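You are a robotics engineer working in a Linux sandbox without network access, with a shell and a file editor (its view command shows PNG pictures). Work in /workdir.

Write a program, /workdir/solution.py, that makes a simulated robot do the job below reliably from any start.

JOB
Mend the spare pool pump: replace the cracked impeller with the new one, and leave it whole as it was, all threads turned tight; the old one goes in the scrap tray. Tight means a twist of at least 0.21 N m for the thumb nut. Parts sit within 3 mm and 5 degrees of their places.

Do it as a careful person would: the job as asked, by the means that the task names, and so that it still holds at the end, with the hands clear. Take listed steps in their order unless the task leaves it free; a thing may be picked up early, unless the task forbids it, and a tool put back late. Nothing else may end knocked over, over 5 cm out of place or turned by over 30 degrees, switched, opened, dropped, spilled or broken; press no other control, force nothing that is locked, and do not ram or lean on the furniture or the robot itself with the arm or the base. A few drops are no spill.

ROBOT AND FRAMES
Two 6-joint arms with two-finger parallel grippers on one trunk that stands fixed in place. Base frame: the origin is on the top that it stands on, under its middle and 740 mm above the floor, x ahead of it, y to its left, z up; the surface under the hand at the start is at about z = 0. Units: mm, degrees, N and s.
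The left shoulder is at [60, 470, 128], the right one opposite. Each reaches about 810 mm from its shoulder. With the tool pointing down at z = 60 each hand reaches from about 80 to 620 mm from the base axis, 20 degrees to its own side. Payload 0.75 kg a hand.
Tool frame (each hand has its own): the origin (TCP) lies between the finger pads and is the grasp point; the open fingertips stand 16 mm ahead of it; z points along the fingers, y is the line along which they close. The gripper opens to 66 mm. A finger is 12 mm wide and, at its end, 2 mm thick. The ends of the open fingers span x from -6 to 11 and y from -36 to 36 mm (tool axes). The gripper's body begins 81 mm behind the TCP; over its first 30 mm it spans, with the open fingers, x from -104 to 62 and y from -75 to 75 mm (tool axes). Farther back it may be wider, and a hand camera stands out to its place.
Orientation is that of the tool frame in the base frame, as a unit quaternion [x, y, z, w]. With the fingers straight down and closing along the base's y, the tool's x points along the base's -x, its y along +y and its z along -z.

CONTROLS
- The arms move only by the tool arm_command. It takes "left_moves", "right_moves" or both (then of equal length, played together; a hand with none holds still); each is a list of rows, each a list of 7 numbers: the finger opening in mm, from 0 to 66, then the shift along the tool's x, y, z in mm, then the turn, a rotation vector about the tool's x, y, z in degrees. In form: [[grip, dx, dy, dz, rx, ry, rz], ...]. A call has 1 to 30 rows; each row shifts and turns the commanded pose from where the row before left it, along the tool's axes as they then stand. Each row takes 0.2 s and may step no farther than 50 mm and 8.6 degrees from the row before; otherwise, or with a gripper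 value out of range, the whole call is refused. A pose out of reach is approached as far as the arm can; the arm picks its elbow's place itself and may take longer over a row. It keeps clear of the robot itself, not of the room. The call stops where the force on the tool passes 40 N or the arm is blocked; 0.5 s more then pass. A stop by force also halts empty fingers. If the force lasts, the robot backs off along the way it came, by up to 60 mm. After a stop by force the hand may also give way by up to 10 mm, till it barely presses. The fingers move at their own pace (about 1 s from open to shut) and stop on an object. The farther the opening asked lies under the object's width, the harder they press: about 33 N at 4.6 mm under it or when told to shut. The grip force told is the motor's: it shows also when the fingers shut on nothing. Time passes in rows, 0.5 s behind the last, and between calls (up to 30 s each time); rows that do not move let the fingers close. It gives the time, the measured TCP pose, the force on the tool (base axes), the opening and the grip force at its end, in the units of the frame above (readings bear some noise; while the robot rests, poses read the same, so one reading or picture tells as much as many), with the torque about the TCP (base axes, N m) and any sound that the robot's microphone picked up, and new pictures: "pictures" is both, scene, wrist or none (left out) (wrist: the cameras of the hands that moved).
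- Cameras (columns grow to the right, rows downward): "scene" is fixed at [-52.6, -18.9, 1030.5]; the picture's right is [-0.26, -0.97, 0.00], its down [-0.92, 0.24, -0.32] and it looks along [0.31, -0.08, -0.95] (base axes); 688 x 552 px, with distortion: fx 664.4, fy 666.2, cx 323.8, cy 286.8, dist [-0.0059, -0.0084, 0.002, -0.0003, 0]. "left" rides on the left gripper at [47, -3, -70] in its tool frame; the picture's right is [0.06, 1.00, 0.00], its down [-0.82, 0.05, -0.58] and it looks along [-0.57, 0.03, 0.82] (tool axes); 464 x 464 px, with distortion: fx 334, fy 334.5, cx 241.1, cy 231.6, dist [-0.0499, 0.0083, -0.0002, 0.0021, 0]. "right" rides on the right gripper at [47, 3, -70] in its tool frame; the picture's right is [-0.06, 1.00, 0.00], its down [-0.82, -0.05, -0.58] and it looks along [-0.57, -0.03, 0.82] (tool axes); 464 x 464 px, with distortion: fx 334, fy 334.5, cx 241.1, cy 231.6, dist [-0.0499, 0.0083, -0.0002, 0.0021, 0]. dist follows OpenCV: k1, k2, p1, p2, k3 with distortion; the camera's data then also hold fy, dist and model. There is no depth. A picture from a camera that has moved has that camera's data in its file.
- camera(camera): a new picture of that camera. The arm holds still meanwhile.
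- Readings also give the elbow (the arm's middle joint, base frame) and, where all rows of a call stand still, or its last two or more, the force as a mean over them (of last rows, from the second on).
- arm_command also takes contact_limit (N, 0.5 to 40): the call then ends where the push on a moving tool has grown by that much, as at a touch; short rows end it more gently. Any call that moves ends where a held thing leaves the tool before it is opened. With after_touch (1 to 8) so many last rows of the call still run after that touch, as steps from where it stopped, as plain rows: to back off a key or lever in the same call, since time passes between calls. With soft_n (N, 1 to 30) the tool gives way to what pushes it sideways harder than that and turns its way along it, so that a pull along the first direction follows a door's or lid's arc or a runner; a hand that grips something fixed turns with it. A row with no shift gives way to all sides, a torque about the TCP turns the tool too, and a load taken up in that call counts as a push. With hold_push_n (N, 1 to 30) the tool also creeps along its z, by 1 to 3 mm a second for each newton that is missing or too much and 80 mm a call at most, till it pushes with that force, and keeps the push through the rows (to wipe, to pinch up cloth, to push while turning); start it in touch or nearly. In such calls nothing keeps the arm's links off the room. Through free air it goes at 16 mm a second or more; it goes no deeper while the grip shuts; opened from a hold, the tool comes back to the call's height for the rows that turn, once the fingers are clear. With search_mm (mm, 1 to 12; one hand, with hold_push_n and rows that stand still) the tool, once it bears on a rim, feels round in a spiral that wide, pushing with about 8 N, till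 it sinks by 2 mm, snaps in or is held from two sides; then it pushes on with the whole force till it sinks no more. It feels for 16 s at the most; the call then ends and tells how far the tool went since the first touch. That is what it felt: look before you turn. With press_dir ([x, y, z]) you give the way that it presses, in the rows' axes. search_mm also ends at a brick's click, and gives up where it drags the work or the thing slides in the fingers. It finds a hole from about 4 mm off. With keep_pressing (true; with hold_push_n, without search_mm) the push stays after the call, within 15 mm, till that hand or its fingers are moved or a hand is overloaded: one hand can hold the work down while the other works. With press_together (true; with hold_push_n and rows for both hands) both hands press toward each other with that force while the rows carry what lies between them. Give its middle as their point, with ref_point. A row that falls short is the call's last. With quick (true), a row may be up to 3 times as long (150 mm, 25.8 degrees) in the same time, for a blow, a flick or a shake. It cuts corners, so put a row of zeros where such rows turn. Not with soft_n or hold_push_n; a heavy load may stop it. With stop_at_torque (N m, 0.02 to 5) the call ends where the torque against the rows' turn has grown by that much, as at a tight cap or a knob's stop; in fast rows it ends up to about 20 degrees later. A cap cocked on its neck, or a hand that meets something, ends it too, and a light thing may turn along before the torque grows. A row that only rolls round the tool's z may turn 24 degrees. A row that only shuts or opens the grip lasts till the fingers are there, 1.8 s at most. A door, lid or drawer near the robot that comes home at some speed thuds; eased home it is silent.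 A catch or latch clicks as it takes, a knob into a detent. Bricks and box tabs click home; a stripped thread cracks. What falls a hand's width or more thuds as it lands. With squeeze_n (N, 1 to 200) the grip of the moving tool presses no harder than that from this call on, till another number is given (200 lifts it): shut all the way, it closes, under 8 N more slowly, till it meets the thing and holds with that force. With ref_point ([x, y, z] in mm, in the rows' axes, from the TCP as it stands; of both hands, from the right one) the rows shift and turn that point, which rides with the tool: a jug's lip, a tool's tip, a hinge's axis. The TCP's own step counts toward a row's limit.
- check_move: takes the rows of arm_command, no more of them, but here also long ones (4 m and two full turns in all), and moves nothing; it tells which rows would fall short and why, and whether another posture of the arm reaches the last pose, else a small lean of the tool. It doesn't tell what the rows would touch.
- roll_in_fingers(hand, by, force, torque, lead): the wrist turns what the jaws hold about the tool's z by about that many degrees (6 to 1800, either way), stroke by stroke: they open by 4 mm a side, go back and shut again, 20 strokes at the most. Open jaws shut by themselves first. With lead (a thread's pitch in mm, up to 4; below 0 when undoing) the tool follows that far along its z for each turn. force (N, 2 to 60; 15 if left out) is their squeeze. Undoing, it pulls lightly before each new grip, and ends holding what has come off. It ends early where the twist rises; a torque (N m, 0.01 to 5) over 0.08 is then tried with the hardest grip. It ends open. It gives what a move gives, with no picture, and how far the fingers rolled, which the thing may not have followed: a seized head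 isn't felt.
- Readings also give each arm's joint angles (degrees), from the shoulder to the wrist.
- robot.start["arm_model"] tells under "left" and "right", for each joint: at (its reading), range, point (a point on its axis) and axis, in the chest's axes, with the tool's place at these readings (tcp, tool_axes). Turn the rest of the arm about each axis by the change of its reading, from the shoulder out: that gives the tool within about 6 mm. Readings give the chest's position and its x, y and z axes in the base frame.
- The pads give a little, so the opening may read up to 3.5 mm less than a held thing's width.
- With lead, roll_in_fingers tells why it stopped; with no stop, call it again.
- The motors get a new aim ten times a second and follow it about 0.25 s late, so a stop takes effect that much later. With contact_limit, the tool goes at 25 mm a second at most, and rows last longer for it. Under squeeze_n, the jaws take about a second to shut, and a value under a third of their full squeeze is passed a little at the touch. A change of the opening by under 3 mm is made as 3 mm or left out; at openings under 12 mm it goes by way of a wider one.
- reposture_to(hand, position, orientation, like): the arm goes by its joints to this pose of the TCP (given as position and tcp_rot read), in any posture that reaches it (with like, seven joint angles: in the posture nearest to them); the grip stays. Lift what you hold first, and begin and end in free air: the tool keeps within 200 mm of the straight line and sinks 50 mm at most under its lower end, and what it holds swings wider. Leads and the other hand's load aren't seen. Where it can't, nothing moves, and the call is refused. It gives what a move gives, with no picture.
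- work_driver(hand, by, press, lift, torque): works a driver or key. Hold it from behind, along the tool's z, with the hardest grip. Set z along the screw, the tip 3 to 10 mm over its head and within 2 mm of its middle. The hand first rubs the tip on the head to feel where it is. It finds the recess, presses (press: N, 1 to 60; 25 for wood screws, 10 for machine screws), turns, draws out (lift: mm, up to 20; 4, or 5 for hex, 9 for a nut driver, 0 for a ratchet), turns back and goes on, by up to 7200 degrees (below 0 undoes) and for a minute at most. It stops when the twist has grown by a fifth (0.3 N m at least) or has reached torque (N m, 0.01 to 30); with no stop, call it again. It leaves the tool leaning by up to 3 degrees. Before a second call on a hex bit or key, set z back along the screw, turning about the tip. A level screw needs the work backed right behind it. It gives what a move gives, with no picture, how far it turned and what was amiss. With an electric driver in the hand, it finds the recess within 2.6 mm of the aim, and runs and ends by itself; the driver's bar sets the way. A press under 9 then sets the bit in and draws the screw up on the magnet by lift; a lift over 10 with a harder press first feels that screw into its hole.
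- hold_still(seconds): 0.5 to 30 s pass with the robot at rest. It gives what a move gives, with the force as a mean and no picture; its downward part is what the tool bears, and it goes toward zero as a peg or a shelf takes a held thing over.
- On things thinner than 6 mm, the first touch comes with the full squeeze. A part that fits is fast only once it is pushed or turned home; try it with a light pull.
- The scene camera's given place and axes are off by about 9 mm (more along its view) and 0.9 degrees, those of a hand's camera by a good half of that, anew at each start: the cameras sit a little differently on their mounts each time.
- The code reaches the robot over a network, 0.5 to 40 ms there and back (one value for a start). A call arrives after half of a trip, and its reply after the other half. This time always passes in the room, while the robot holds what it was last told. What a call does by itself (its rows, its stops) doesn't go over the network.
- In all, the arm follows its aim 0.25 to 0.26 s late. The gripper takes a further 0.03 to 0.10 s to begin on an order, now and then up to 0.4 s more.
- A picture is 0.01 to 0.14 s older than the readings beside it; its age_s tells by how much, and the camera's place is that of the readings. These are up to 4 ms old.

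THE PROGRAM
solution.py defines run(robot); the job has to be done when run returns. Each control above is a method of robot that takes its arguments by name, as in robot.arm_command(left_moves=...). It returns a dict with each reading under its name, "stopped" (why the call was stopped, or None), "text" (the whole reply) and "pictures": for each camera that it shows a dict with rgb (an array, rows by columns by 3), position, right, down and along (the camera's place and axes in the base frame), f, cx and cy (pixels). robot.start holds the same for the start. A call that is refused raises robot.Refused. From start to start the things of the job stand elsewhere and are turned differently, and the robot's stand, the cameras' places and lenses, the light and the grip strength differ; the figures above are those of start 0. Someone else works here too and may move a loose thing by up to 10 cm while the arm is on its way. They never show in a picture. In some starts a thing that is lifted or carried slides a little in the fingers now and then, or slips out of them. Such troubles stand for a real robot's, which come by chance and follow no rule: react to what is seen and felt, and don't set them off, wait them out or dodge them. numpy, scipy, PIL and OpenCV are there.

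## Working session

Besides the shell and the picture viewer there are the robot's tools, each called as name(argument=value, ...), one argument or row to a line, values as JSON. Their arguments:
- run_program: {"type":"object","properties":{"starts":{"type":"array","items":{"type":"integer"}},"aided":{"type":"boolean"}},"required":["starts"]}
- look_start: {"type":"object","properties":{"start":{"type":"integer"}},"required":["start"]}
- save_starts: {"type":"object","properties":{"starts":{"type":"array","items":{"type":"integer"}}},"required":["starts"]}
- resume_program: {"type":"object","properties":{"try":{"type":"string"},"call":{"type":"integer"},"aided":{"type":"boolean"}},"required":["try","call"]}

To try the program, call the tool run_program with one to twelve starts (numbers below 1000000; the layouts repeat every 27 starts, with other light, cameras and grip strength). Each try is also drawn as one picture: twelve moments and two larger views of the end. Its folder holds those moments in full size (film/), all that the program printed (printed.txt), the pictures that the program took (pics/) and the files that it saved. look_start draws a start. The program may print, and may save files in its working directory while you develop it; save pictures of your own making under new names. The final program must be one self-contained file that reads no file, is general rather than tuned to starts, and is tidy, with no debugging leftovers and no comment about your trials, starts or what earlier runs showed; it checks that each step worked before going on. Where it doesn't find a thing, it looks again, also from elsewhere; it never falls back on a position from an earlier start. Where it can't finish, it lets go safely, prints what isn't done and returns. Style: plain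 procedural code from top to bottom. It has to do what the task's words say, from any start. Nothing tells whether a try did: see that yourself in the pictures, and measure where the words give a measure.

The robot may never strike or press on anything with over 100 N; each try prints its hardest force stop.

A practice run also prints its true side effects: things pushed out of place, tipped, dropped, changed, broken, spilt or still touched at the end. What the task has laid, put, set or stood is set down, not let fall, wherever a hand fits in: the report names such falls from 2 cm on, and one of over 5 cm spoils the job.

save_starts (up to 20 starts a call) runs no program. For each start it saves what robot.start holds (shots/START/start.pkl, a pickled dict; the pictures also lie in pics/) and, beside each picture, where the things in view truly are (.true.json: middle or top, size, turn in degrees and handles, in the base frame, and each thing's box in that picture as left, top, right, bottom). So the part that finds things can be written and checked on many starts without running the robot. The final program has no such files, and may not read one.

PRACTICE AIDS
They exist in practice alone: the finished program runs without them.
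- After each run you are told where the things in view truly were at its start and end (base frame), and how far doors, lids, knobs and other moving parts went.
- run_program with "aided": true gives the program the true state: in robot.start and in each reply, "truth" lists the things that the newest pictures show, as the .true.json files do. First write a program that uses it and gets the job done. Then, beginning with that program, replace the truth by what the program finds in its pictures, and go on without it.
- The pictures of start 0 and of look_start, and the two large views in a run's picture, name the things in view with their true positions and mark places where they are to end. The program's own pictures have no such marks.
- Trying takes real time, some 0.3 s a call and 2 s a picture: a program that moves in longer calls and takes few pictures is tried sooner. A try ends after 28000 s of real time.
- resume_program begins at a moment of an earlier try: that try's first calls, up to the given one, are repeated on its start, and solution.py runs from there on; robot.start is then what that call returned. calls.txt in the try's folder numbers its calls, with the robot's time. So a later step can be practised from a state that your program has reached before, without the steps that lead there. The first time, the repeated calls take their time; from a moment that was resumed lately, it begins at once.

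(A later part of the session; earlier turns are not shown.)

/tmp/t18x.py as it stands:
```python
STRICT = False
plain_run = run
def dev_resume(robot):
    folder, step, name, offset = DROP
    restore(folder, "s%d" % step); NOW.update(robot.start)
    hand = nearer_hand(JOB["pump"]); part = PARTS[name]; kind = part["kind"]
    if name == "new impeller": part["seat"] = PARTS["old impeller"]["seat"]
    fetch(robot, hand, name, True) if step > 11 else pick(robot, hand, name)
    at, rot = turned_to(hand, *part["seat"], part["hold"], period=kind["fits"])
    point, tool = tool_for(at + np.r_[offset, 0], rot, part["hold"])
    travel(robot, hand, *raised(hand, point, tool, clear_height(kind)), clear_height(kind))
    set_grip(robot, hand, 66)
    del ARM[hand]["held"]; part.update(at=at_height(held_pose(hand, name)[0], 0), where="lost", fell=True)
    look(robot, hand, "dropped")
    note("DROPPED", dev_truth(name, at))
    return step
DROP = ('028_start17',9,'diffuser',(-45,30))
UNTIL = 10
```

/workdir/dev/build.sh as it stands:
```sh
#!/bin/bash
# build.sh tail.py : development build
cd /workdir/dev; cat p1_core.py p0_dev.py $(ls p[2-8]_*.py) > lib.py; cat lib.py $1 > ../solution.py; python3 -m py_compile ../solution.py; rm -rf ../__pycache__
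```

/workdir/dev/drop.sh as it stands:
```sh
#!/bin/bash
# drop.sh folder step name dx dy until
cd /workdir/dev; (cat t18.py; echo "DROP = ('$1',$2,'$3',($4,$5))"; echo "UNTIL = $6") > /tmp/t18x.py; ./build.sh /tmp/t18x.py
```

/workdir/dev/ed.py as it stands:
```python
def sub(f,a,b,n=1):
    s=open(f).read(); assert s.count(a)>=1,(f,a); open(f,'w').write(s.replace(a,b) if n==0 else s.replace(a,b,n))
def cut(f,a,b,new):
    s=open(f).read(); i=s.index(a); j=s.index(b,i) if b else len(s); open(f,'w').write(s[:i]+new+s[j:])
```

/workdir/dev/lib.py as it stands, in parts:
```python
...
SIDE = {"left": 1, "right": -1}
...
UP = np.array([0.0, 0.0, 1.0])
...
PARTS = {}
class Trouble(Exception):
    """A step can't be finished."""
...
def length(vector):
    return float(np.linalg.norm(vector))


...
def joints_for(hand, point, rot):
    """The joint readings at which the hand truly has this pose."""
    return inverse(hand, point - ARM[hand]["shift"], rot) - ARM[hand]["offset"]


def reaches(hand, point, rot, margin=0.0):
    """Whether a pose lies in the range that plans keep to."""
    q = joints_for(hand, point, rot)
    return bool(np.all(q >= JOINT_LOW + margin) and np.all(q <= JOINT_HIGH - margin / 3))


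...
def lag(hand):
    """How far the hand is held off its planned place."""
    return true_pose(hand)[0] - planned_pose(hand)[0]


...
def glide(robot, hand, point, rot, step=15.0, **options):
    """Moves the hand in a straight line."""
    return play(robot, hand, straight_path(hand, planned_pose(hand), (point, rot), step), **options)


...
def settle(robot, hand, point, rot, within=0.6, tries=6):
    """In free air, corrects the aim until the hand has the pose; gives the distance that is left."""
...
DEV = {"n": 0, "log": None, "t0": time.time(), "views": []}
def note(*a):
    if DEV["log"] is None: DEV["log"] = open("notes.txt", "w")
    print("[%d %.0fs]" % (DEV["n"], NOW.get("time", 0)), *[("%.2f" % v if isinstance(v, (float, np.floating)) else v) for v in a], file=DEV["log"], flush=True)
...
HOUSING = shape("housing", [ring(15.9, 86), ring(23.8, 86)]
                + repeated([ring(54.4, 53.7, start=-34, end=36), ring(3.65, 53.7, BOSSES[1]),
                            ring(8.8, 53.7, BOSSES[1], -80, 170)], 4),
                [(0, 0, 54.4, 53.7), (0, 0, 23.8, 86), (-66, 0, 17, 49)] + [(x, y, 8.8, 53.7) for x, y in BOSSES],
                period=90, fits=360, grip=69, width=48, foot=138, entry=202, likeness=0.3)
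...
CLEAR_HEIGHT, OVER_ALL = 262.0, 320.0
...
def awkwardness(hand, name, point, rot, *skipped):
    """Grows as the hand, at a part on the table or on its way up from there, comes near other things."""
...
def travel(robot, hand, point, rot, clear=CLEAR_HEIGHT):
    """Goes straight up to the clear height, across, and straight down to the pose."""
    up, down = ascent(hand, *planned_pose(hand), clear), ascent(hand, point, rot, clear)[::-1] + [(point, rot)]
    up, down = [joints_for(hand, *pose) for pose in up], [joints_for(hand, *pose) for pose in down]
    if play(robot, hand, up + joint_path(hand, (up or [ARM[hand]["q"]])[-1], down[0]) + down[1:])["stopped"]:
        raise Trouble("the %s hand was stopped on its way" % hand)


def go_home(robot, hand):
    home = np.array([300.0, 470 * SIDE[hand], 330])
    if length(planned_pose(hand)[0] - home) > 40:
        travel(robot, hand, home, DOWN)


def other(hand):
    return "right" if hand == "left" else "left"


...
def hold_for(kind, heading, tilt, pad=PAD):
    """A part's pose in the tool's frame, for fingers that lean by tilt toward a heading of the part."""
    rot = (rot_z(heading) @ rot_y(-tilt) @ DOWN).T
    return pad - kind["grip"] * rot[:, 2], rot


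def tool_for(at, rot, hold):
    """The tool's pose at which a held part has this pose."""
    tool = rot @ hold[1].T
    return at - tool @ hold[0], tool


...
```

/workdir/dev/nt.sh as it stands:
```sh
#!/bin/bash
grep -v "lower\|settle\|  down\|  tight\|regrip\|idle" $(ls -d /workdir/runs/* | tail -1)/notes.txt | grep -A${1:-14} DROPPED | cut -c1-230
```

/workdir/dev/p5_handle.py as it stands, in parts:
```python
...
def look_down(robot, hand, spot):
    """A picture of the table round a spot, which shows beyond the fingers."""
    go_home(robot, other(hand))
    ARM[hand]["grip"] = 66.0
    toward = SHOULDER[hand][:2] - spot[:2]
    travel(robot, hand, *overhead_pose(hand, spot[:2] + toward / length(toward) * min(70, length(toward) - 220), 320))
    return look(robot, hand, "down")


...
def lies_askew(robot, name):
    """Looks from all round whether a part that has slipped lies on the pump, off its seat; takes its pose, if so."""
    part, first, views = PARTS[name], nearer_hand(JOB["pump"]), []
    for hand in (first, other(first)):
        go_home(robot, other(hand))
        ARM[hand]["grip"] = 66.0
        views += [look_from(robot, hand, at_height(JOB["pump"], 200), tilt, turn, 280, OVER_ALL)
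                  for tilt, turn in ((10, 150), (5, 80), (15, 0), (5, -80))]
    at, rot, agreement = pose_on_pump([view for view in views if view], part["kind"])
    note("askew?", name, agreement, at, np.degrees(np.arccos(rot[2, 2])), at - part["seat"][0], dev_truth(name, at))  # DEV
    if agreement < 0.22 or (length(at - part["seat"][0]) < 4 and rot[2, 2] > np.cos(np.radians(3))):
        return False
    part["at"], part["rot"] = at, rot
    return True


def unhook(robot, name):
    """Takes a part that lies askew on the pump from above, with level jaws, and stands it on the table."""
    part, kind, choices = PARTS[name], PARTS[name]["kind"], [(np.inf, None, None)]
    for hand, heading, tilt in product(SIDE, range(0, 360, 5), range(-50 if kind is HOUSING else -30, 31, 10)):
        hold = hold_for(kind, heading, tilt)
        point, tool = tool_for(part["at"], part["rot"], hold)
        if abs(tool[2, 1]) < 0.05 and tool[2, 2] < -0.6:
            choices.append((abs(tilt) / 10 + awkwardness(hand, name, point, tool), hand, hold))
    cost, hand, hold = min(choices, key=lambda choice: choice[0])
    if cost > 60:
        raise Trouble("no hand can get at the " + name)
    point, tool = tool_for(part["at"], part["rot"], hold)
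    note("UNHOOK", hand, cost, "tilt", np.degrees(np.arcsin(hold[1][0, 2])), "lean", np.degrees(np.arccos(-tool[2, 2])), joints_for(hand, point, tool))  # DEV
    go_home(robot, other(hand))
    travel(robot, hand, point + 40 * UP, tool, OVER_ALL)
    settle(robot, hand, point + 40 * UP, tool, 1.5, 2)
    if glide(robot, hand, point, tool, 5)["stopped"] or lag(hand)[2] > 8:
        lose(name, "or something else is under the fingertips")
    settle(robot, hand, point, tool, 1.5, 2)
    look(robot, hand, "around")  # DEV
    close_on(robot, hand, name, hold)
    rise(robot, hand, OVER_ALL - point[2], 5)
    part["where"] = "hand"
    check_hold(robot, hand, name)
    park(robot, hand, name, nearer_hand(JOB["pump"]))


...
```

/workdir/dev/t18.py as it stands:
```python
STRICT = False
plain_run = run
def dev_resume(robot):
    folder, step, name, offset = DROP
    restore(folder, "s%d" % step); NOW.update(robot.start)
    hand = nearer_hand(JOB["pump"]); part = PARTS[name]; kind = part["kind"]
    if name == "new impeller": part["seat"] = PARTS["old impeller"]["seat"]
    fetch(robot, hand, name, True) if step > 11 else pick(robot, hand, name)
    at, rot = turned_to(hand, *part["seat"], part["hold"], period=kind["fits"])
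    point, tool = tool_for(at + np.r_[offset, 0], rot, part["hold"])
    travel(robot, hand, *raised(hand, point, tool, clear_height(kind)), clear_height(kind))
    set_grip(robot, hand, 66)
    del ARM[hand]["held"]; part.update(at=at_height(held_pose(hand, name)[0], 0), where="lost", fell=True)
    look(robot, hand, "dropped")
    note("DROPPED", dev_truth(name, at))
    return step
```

```bash
cd /workdir/dev; ./nt.sh
```

```text
[304 646s] DROPPED TRUE [156.0, 119.0] z[-15.0, 115.0] yaw 150.0 tilt 50
[304 646s] CHECKPOINT s9
[322 687s] askew? diffuser 0.19 [386.54 114.32 132.46] 54.58 [47.92 14.75 -5.69] TRUE [156.0, 119.0] z[-15.0, 115.0] yaw 150.0 tilt 50
[325 709s] sight diffuser score 0.08 q 0.41 [337.17  97.39 150.18] -0.82 [0.44 0.06] moved [-1.45 -2.18 12.03] TRUE [156.0, 119.0] z[-15.0, 115.0] yaw 150.0 tilt 50
[327 716s] sight diffuser score 0.16 q 0.35 [378.03  43.65   1.28] -3.93 [-0.  0.] moved [ 83.45 -84.89   1.28] TRUE [156.0, 119.0] z[-15.0, 115.0] yaw 150.0 tilt 50
[329 718s] sight diffuser score 0.19 q 0.38 [346.4  10.8   0.4] -4.69 [0. 0.] moved [  51.82 -117.74    0.4 ] TRUE [156.0, 119.0] z[-15.0, 115.0] yaw 150.0 tilt 50
[331 721s] sight diffuser score 0.19 q 0.35 [401.43  81.57   9.69] -15.71 [-0. -0.] moved [106.85 -46.97   9.69] TRUE [156.0, 119.0] z[-15.0, 115.0] yaw 150.0 tilt 50
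[333 723s] sight diffuser score 0.21 q 0.33 [338.31  81.24 -11.53] -5.27 [-0. -0.] moved [ 43.73 -47.3  -11.53] TRUE [156.0, 119.0] z[-15.0, 115.0] yaw 150.0 tilt 50
[335 725s] sight diffuser score 0.17 q 0.31 [176.97  26.71   1.9 ] -17.51 [-0. -0.] moved [-117.61 -101.83    1.9 ] TRUE [156.0, 119.0] z[-15.0, 115.0] yaw 150.0 tilt 50
[337 728s] sight diffuser score 0.20 q 0.38 [143.91 109.93   0.53] -8.78 [-0. -0.] moved [-150.67  -18.61    0.53] TRUE [156.0, 119.0] z[-15.0, 115.0] yaw 150.0 tilt 50
[339 731s] sight diffuser score 0.17 q 0.31 [191.71   5.03   2.33] -10.05 [0. 0.] moved [-102.87 -123.5     2.33] TRUE [156.0, 119.0] z[-15.0, 115.0] yaw 150.0 tilt 50
[341 734s] sight diffuser score 0.20 q 0.26 [340.99 288.29 -31.19] 10.61 [-0. -0.] moved [ 46.41 159.75 -31.19] TRUE [156.0, 119.0] z[-15.0, 115.0] yaw 150.0 tilt 50
[343 736s] sight diffuser score 0.18 q 0.34 [325.77 109.11  -0.01] 3.14 [ 0. -0.] moved [ 31.19 -19.43  -0.01] TRUE [156.0, 119.0] z[-15.0, 115.0] yaw 150.0 tilt 50
[345 740s] sight diffuser score 0.17 q 0.21 [304.47 286.85   0.1 ] -16.02 [-0. -0.] moved [  9.89 158.31   0.1 ] TRUE [156.0, 119.0] z[-15.0, 115.0] yaw 150.0 tilt 50
[349 755s] sight diffuser score 0.19 q 0.32 [118.63 140.77   0.16] 4.12 [ 0. -0.] moved [-175.95   12.24    0.16] TRUE [156.0, 119.0] z[-15.0, 115.0] yaw 150.0 tilt 50
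```

```bash
cd /workdir/dev; python3 - <<'E'
from ed import *
cut('p5_handle.py','def unhook(robot, name):','    go_home(robot, other(hand))\n    travel(robot, hand, point + 40','''def unhook(robot, name):
    """Takes a part that lies askew on the pump, coming in along its axis, and stands it on the table."""
    part, kind, best = PARTS[name], PARTS[name]["kind"], (np.inf, None, None)
    back, most = 36 * part["rot"][:, 2], 60 if kind is HOUSING else 30
    for tilt, hand, heading in product(sorted(range(-most, most + 1, 10), key=abs), SIDE, range(0, 360, 10)):
        hold, cost = hold_for(kind, heading, tilt), abs(tilt) / 8
        point, tool = tool_for(part["at"], part["rot"], hold)
        if cost < best[0] and tool[2, 2] < -0.6 and reaches(hand, point + back, tool, 2):
            best = min(best, (cost + awkwardness(hand, name, point, tool), hand, hold), key=lambda choice: choice[0])
    cost, hand, hold = best
    if cost > 60:
        raise Trouble("no hand can get at the " + name)
    point, tool = tool_for(part["at"], part["rot"], hold)
    note("UNHOOK", hand, cost, "tilt", np.degrees(np.arcsin(hold[1][0, 2])), "lean", np.degrees(np.arccos(-tool[2, 2])), joints_for(hand, point, tool))  # DEV
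''')
sub('p5_handle.py','''    travel(robot, hand, point + 40 * UP, tool, OVER_ALL)
    settle(robot, hand, point + 40 * UP, tool, 1.5, 2)
    if glide(robot, hand, point, tool, 5)["stopped"] or lag(hand)[2] > 8:''','''    travel(robot, hand, point + back, tool, OVER_ALL)
    settle(robot, hand, point + back, tool, 1.5, 2)
    if glide(robot, hand, point, tool, 5)["stopped"] or length(lag(hand)) > 8:''')
sub('p5_handle.py','''    if agreement < 0.22 or (length(at - part["seat"][0]) < 4 and rot[2, 2] > np.cos(np.radians(3))):
        return False''','''    seated = length((at - part["seat"][0]) * [1, 1, 0.5]) < 3.5 and rot[2, 2] > np.cos(np.radians(3))
    if seated or agreement < (0.18 if part["kind"] is HOUSING else 0.28):
        return False''')
E
./drop.sh 028_start9 8 housing 35 -3 9
```

```text
(no output)
```

resume_program(
  try="028_start9",
  call=316,
  aided=true,
)

```text
start 9: the program ran to its end; ended at 946 s after 62 calls; force stops 0; side effects: none; picture: runs/058_start9/film.png
truly, at the start (base frame, mm): new impeller middle [146.0, -81.0, 16.0], turned 54.0 degrees; pump housing middle [334.0, 35.0, 181.0], turned -90.0 degrees; thumb nut middle [303.0, 81.0, 202.0], turned -90.0 degrees; thumb nut middle [394.0, 81.0, 202.0], turned -90.0 degrees; thumb nut middle [303.0, -10.0, 202.0], turned -90.0 degrees; thumb nut middle [394.0, -10.0, 202.0], turned -90.0 degrees; spare scrap top [328.0, -315.0, 4.0], turned -90.0 degrees; scrap tray middle [328.0, -315.0, 15.0], turned -90.0 degrees; leaflet middle [540.0, -297.0, 133.0], turned -75.0 degrees
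truly, at the end (base frame, mm): new impeller middle [146.0, -81.0, 16.0], turned 54.0 degrees; pump diffuser middle [349.0, 35.0, 161.0], turned -91.0 degrees; pump housing middle [178.0, 167.0, 43.0], turned 76.0 degrees; thumb nut middle [417.0, 228.0, 10.0], turned -166.0 degrees; thumb nut middle [347.0, 236.0, 10.0], turned -53.0 degrees; thumb nut middle [212.0, -186.0, 10.0], turned -71.0 degrees; thumb nut middle [243.0, -127.0, 10.0], turned -105.0 degrees; spare scrap top [328.0, -315.0, 4.0], turned -90.0 degrees; scrap tray middle [328.0, -315.0, 15.0], turned -90.0 degrees; leaflet middle [540.0, -297.0, 133.0], turned -75.0 degrees
```

```bash
cd /workdir/dev; ./nt.sh 20;  ./drop.sh 028_start9 8 housing 55 -50 9
```

```text
[330 832s] DROPPED TRUE [393.0, 36.0] z[131.0, 277.0] yaw -93.0 tilt 30
[330 832s] CHECKPOINT s8
[348 873s] askew? housing 0.40 [384.58  26.6  158.97] 30.56 [35.94 -2.01 20.66] TRUE [393.0, 36.0] z[131.0, 277.0] yaw -93.0 tilt 30
[348 873s] UNHOOK left 11.28 tilt 50.00 lean 53.09 [ 34.73  30.01  63.72  49.94  77.27 135.58]
[355 914s] closed housing 46.40 [-0.81 -0.59  0.92] 33.00
[357 919s] hold housing q 0.79 [2.62 0.77 6.03] d [-0.37  0.5  -0.37] [0.14 0.66 0.17] at [382.95  27.11 256.48] -4.41 TRUE [393.0, 37.0] z[227.0, 373.0] yaw -93.0 tilt 30
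[357 919s] parking housing 1.36 [170. 170.   0.]
[360 929s] hold housing q 0.81 [3.13 0.11 5.8 ] d [ 0.22 -0.98 -0.58] [ 0.17 -0.38  0.2 ] at [166.42 167.73  40.29] 165.00 TRUE [177.0, 168.0] z[39.0, 128.0] yaw 76.0 tilt 1
[378 946s] sight housing score 0.64 q 0.79 [166.97 167.72  -0.61] 164.93 [-0.    0.15] moved [ 0.54  0.37 -1.13] TRUE [178.0, 167.0] z[0.0, 86.0] yaw 76.0 tilt 0
[378 946s] CHECKPOINT s9
```

resume_program(
  try="028_start9",
  call=316,
  aided=true,
)

```text
start 9: the program ran to its end; ended at 948 s after 59 calls; force stops 0; side effects: none; picture: runs/059_start9/film.png
truly, at the start (base frame, mm): new impeller middle [146.0, -81.0, 16.0], turned 54.0 degrees; pump housing middle [334.0, 35.0, 181.0], turned -90.0 degrees; thumb nut middle [303.0, 81.0, 202.0], turned -90.0 degrees; thumb nut middle [394.0, 81.0, 202.0], turned -90.0 degrees; thumb nut middle [303.0, -10.0, 202.0], turned -90.0 degrees; thumb nut middle [394.0, -10.0, 202.0], turned -90.0 degrees; spare scrap top [328.0, -315.0, 4.0], turned -90.0 degrees; scrap tray middle [328.0, -315.0, 15.0], turned -90.0 degrees; leaflet middle [540.0, -297.0, 133.0], turned -75.0 degrees
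truly, at the end (base frame, mm): new impeller middle [146.0, -81.0, 16.0], turned 54.0 degrees; pump diffuser middle [347.0, 36.0, 161.0], turned -90.0 degrees; pump housing middle [136.0, 83.0, 43.0], turned 39.0 degrees; thumb nut middle [347.0, 236.0, 10.0], turned -53.0 degrees; thumb nut middle [212.0, -186.0, 10.0], turned -71.0 degrees; cracked impeller middle [348.0, 35.0, 158.0], turned -90.0 degrees; spare scrap top [328.0, -315.0, 4.0], turned -90.0 degrees
```

```bash
cd /workdir/dev; ./nt.sh 20;  ./drop.sh 028_start17 9 diffuser 28 5 10
```

```text
[330 832s] DROPPED TRUE [402.0, -32.0] z[76.0, 266.0] yaw -106.0 tilt 51
[330 832s] CHECKPOINT s8
[348 874s] askew? housing 0.30 [390.23 -14.77 134.92] 51.15 [ 41.5  -43.29  -3.33] TRUE [402.0, -32.0] z[76.0, 266.0] yaw -106.0 tilt 51
[348 874s] UNHOOK right 10.57 tilt 40.00 lean 19.18 [  44.72   34.07   49.75   11.6    84.38 -102.44]
[354 913s] closed housing 46.80 [-0.2 -0.1  0.1] 33.00
[356 920s] hold housing q 0.89 [ 2.15 -0.08  7.74] d [-0.24  0.91  1.64] [-0.97  1.19 -0.11] at [399.02  -6.8  264.35] 12.08 TRUE [406.0, -29.0] z[206.0, 389.0] yaw -102.0 tilt 52
[356 920s] parking housing 5.06 [130.  90.   0.]
[359 930s] hold housing q 0.63 [-2.43  0.63 14.21] d [14.33 -0.19 17.28] [ 0.53 18.17  0.57] at [119.47 109.87  34.17] 133.65 TRUE [133.0, 93.0] z[6.0, 135.0] yaw 38.0 tilt 17
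[375 948s] sight housing score 0.63 q 0.87 [127.55  89.39   1.02] 128.72 [ 0.36 -0.68] moved [ 0.44  0.96 -1.1 ] TRUE [136.0, 83.0] z[0.0, 86.0] yaw 39.0 tilt 0
[375 948s] CHECKPOINT s9
```

resume_program(
  try="028_start17",
  call=289,
  aided=true,
)

```text
start 17: the program ran to its end; ended at 745 s after 65 calls; force stops 0; side effects: none; picture: runs/060_start17/film.png
truly, at the start (base frame, mm): new impeller middle [186.0, -24.0, 16.0], turned 127.0 degrees; pump diffuser middle [348.0, 106.0, 161.0], turned -90.0 degrees; pump housing middle [334.0, 106.0, 181.0], turned -90.0 degrees; thumb nut middle [303.0, 152.0, 202.0], turned -90.0 degrees; thumb nut middle [394.0, 152.0, 202.0], turned -90.0 degrees; thumb nut middle [303.0, 61.0, 202.0], turned -90.0 degrees; thumb nut middle [394.0, 61.0, 202.0], turned -90.0 degrees; spare scrap top [328.0, -244.0, 4.0], turned -90.0 degrees; scrap tray middle [328.0, -244.0, 15.0], turned -90.0 degrees
truly, at the end (base frame, mm): new impeller middle [186.0, -24.0, 16.0], turned 127.0 degrees; pump diffuser middle [385.0, 387.0, 23.0], turned -24.0 degrees; pump housing middle [144.0, 197.0, 43.0], turned -109.0 degrees; thumb nut middle [419.0, 288.0, 10.0], turned -141.0 degrees; thumb nut middle [277.0, 295.0, 10.0], turned -71.0 degrees; thumb nut middle [347.0, 295.0, 10.0], turned -44.0 degrees; cracked impeller middle [348.0, 106.0, 158.0], turned -90.0 degrees; spare scrap top [328.0, -244.0, 4.0], turned -90.0 degrees; scrap tray middle [328.0, -244.0, 15.0], turned -90.0 degrees; leaflet middle [582.0, -205.0, 133.0], turned -92.0 degrees
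```

```bash
cd /workdir/dev; ./nt.sh;  ./drop.sh 028_start17 14 housing -50 45 15
```

```text
[303 644s] DROPPED TRUE [348.0, 106.0] z[138.0, 184.0] yaw -71.0 tilt 0
[303 644s] CHECKPOINT s9
[321 686s] askew? diffuser 0.43 [339.    99.15 136.37] 0.18 [ 0.34 -0.41 -1.74] TRUE [348.0, 106.0] z[138.0, 184.0] yaw -71.0 tilt 0
[324 711s] sight diffuser score 0.56 q 0.93 [338.97  99.7  138.25] -11.71 [-0.16 -0.36] moved [0.31 0.14 0.13] TRUE [348.0, 106.0] z[138.0, 184.0] yaw -71.0 tilt 0
[324 711s] PICK left diffuser 0.08
[326 713s] sight diffuser score 0.61 q 0.93 [339.11  99.76 138.19] -11.72 [-0.23 -0.43] moved [ 0.14  0.06 -0.06] TRUE [348.0, 106.0] z[138.0, 184.0] yaw -71.0 tilt 0
[330 718s] around diffuser q 0.88 [-0.15 -0.11 -0.05] [-0.16  0.09 -0.05]
[333 721s] closed diffuser 38.50 [-0.2   0.48  0.34] 33.20
[334 723s] lifted 38.50 [ 0.64  1.5  -0.58] [-8.1, 10.0, -5.4]
[335 724s] hold diffuser q 0.90 [ 2.56 -0.49  5.26] d [-1.04 -0.14 -1.74] [-0.5  -0.15 -0.24] at [340.1  100.59 168.82] -11.59 TRUE [349.0, 107.0] z[168.0, 215.0] yaw -71.0 tilt 0
[335 724s] parking diffuser 1.21 [380. 380.   0.]
[337 729s] hold diffuser q 0.86 [ 2.82 -0.34  5.58] d [ 0.42 -0.08  0.32] [0.32 0.24 0.12] at [380.01 382.06  39.25] 35.73 TRUE [385.0, 388.0] z[38.0, 84.0] yaw -24.0 tilt 0
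[354 745s] sight diffuser score 0.49 q 0.85 [379.58 380.62   1.37] 35.46 [ 0.11 -0.33] moved [-0.64  0.16 -0.27] TRUE [385.0, 387.0] z[0.0, 46.0] yaw -24.0 tilt 0
[354 745s] CHECKPOINT s10
```

resume_program(
  try="028_start17",
  call=450,
  aided=true,
)

```text
start 17: the program ran to its end; ended at 1026 s after 108 calls; force stops 0; side effects: none; picture: runs/061_start17/film.png
truly, at the start (base frame, mm): new impeller middle [186.0, -24.0, 16.0], turned 127.0 degrees; pump diffuser middle [348.0, 106.0, 161.0], turned -90.0 degrees; pump housing middle [334.0, 106.0, 181.0], turned -90.0 degrees; thumb nut middle [303.0, 152.0, 202.0], turned -90.0 degrees; thumb nut middle [394.0, 152.0, 202.0], turned -90.0 degrees; thumb nut middle [303.0, 61.0, 202.0], turned -90.0 degrees; thumb nut middle [394.0, 61.0, 202.0], turned -90.0 degrees; spare scrap top [328.0, -244.0, 4.0], turned -90.0 degrees; scrap tray middle [328.0, -244.0, 15.0], turned -90.0 degrees
truly, at the end (base frame, mm): new impeller middle [348.0, 106.0, 158.0], turned 150.0 degrees; pump diffuser middle [348.0, 105.0, 161.0], turned -89.0 degrees; pump housing middle [334.0, 106.0, 181.0], turned -91.0 degrees; thumb nut middle [476.0, 249.0, 10.0], turned -110.0 degrees; thumb nut middle [277.0, 295.0, 10.0], turned -71.0 degrees; thumb nut middle [347.0, 295.0, 10.0], turned -44.0 degrees; cracked impeller middle [330.0, -242.0, 20.0], turned -165.0 degrees; spare scrap top [328.0, -244.0, 4.0], turned -90.0 degrees; scrap tray middle [328.0, -244.0, 15.0], turned -90.0 degrees; leaflet middle [582.0, -205.0, 133.0], turned -92.0 degrees
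```

```bash
cd /workdir/dev; ./nt.sh 50
```

```text
[463 863s] DROPPED TRUE [275.0, 174.0] z[59.0, 248.0] yaw -115.0 tilt 51
[463 863s] CHECKPOINT s14
[481 905s] askew? housing 0.31 [299.74 142.24 136.53] 52.13 [-38.96  42.42  -1.71] TRUE [275.0, 174.0] z[59.0, 248.0] yaw -115.0 tilt 51
[481 905s] UNHOOK left 0.00 tilt 0.00 lean 52.13 [ 60.32 -27.18 139.48 -33.89  17.93  36.29]
[488 944s] closed housing 47.50 [0.97 0.05 0.79] 33.00
[490 950s] hold housing q 0.83 [ 5.98 -0.27  7.55] d [ 4.64 -0.03  0.52] [-0.19  1.79 -0.  ] at [302.16 147.44 262.63] -1.96 TRUE [278.0, 178.0] z[187.0, 375.0] yaw -114.0 tilt 50
[490 950s] parking housing 0.97 [150. 190.   0.]
[492 955s] hold housing q 0.86 [6.29 0.02 7.14] d [ 0.31  0.51 -0.42] [-0.19  0.    0.01] at [152.57 187.16  38.48] -42.03 TRUE [150.0, 200.0] z[37.0, 125.0] yaw -131.0 tilt 1
[511 973s] sight housing score 0.56 q 0.84 [149.48 191.36   0.02] -42.24 [-0.28 -0.44] moved [-0.56  1.83  0.16] TRUE [147.0, 203.0] z[0.0, 86.0] yaw -132.0 tilt 0
[513 977s] sight diffuser score 0.59 q 0.92 [338.9   99.01 138.44] -0.25 [-0.19 -0.31] moved [ 0.24 -1.25  0.21] TRUE [348.0, 105.0] z[138.0, 184.0] yaw -89.0 tilt 0
[514 978s] sight diffuser score 0.63 q 0.92 [338.88  99.03 138.44] -0.25 [-0.09 -0.35] moved [-0.02  0.01  0.  ] TRUE [348.0, 105.0] z[138.0, 184.0] yaw -89.0 tilt 0
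[514 978s] FITTED diffuser True [ 0.18 -0.67  0.44] 0.53 [-0.09 -0.35]
[514 978s] PICK left housing 0.17
[516 982s] sight housing score 0.62 q 0.85 [149.39 191.4    0.1 ] -42.30 [-0.31 -0.34] moved [-0.1   0.04  0.08] TRUE [147.0, 203.0] z[0.0, 86.0] yaw -132.0 tilt 0
[520 987s] around housing q 0.86 [0.39 0.16 0.2 ] [ 0.02 -0.21 -0.  ]
[524 991s] closed housing 46.80 [ 0.21 -0.19  0.09] 33.00
[525 993s] lifted 46.80 [-0.17  2.55 -1.89] [-0.8, -1.2, -8.6]
[526 994s] hold housing q 0.84 [ 1.37 -0.36  6.5 ] d [-2.36 -0.   -0.5 ] [-0.29 -0.19 -0.  ] at [149.19 193.9   11.01] -42.38 TRUE [146.0, 206.0] z[11.0, 97.0] yaw -131.0 tilt 0
[528 998s] hold housing q 0.82 [ 1.37 -0.3   6.63] d [0.02 0.18 0.12] [-0.1   0.02 -0.  ] at [339.47 100.81 214.24] -0.72 TRUE [335.0, 108.0] z[213.0, 300.0] yaw -90.0 tilt 0
[554 1022s] probe housing 0 foot 138.43 [-0.55 -1.47  3.88] TRUE [335.0, 106.0] z[138.0, 224.0] yaw -90.0 tilt 0
[558 1026s] sight housing score 0.53 q 0.79 [338.62 100.07 137.9 ] -1.39 [-0.01 -0.42] moved [-0.54  0.53 -0.64] TRUE [334.0, 106.0] z[138.0, 224.0] yaw -91.0 tilt 0
[558 1026s] FITTED housing True [-0.08  0.26 -0.34] -0.50 [-0.01 -0.42]
[558 1026s] CHECKPOINT s15
```

```bash
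cd /workdir/dev; ls; cat final.py; ./final.py; wc /workdir/solution.py
```

```text
an1.py
an10.py
an11.py
an12.py
an13.py
an2.py
an3.py
an4.py
an5.py
an6.py
an7.py
an8.py
an9.py
bak
base0.py
base1.py
build.sh
drop.sh
ed.py
final.py
kin.py
lib.py
mont.py
nt.sh
old
p0_dev.py
p1_core.py
p2_calib.py
p3_parts.py
p4_plan.py
p5_handle.py
p6_nuts.py
p7_job.py
res.sh
t1.py
t10.py
t11.py
t12.py
t13.py
t14.py
t15.py
t16.py
t17.py
t18.py
t2.py
t3.py
t4.py
t5.py
t6.py
t7.py
t8.py
t9.py
tools.py
tune.py
vm.py
#!/usr/bin/env python3
import re,glob,ast,py_compile,shutil
s=''.join(open(f).read() for f in ['/workdir/dev/p1_core.py']+sorted(glob.glob('/workdir/dev/p[2-8]_*.py')))
s='\n'.join(l for l in s.split('\n') if not l.endswith('# DEV'))
s=s.replace('def look(robot, hand, tag=""):','def look(robot, hand):')
s=re.sub(r'look\(robot, hand, "[a-z]+"\)','look(robot, hand)',s)
s=s.replace('''    view = make_view(set_grip(robot, hand, ARM[hand]["grip"], pictures="wrist")["pictures"][hand], hand)
    return view
''','''    return make_view(set_grip(robot, hand, ARM[hand]["grip"], pictures="wrist")["pictures"][hand], hand)
''')
s=re.sub(r'\n{4,}','\n\n\n',s).rstrip('\n')+'\n'
open('/workdir/solution.py','w').write(s)
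tree=ast.parse(s)
names=[n.name for n in tree.body if isinstance(n,(ast.FunctionDef,ast.ClassDef))]+[t.id for n in tree.body if isinstance(n,ast.Assign) for tt in n.targets for t in ast.walk(tt) if isinstance(t,ast.Name)]+[a.asname or a.name for n in tree.body if isinstance(n,(ast.Import,ast.ImportFrom)) for a in n.names]
used={n.id for n in ast.walk(tree) if isinstance(n,ast.Name) and isinstance(n.ctx,ast.Load)}
print('unused:',[n for n in names if n not in used]); 
import builtins
stored={n.id for n in ast.walk(tree) if isinstance(n,ast.Name) and isinstance(n.ctx,ast.Store)}|{a.arg for n in ast.walk(tree) if isinstance(n,ast.arguments) for a in n.args+n.kwonlyargs+[x for x in (n.vararg,n.kwarg) if x]}|{n.name for n in ast.walk(tree) if isinstance(n,(ast.FunctionDef,ast.ExceptHandler))}
print('undefined:',used-stored-set(names)-set(dir(builtins)))
for f in tree.body:
    if isinstance(f,ast.FunctionDef):
        st={n.id for n in ast.walk(f) if isinstance(n,ast.Name) and isinstance(n.ctx,ast.Store)}|{a.arg for a in f.args.args}
        ld={n.id for n in ast.walk(f) if isinstance(n,ast.Name) and isinstance(n.ctx,ast.Load)}
        u=st-ld-{'_'}
        if u: print('unused locals',f.name,u)
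print(len(s.split('\n')),'lines; longest',max(map(len,s.split('\n'))), 'DEV' in s, 'note(' in s)
unused: ['run']
undefined: set()
unused locals match {'score'}
unused locals twist_home {'attempt'}
unused locals insist {'attempt'}
unused locals withdraw {'attempt'}
1604 lines; longest 137 False False
 1603  9963 76237 /workdir/solution.py
```

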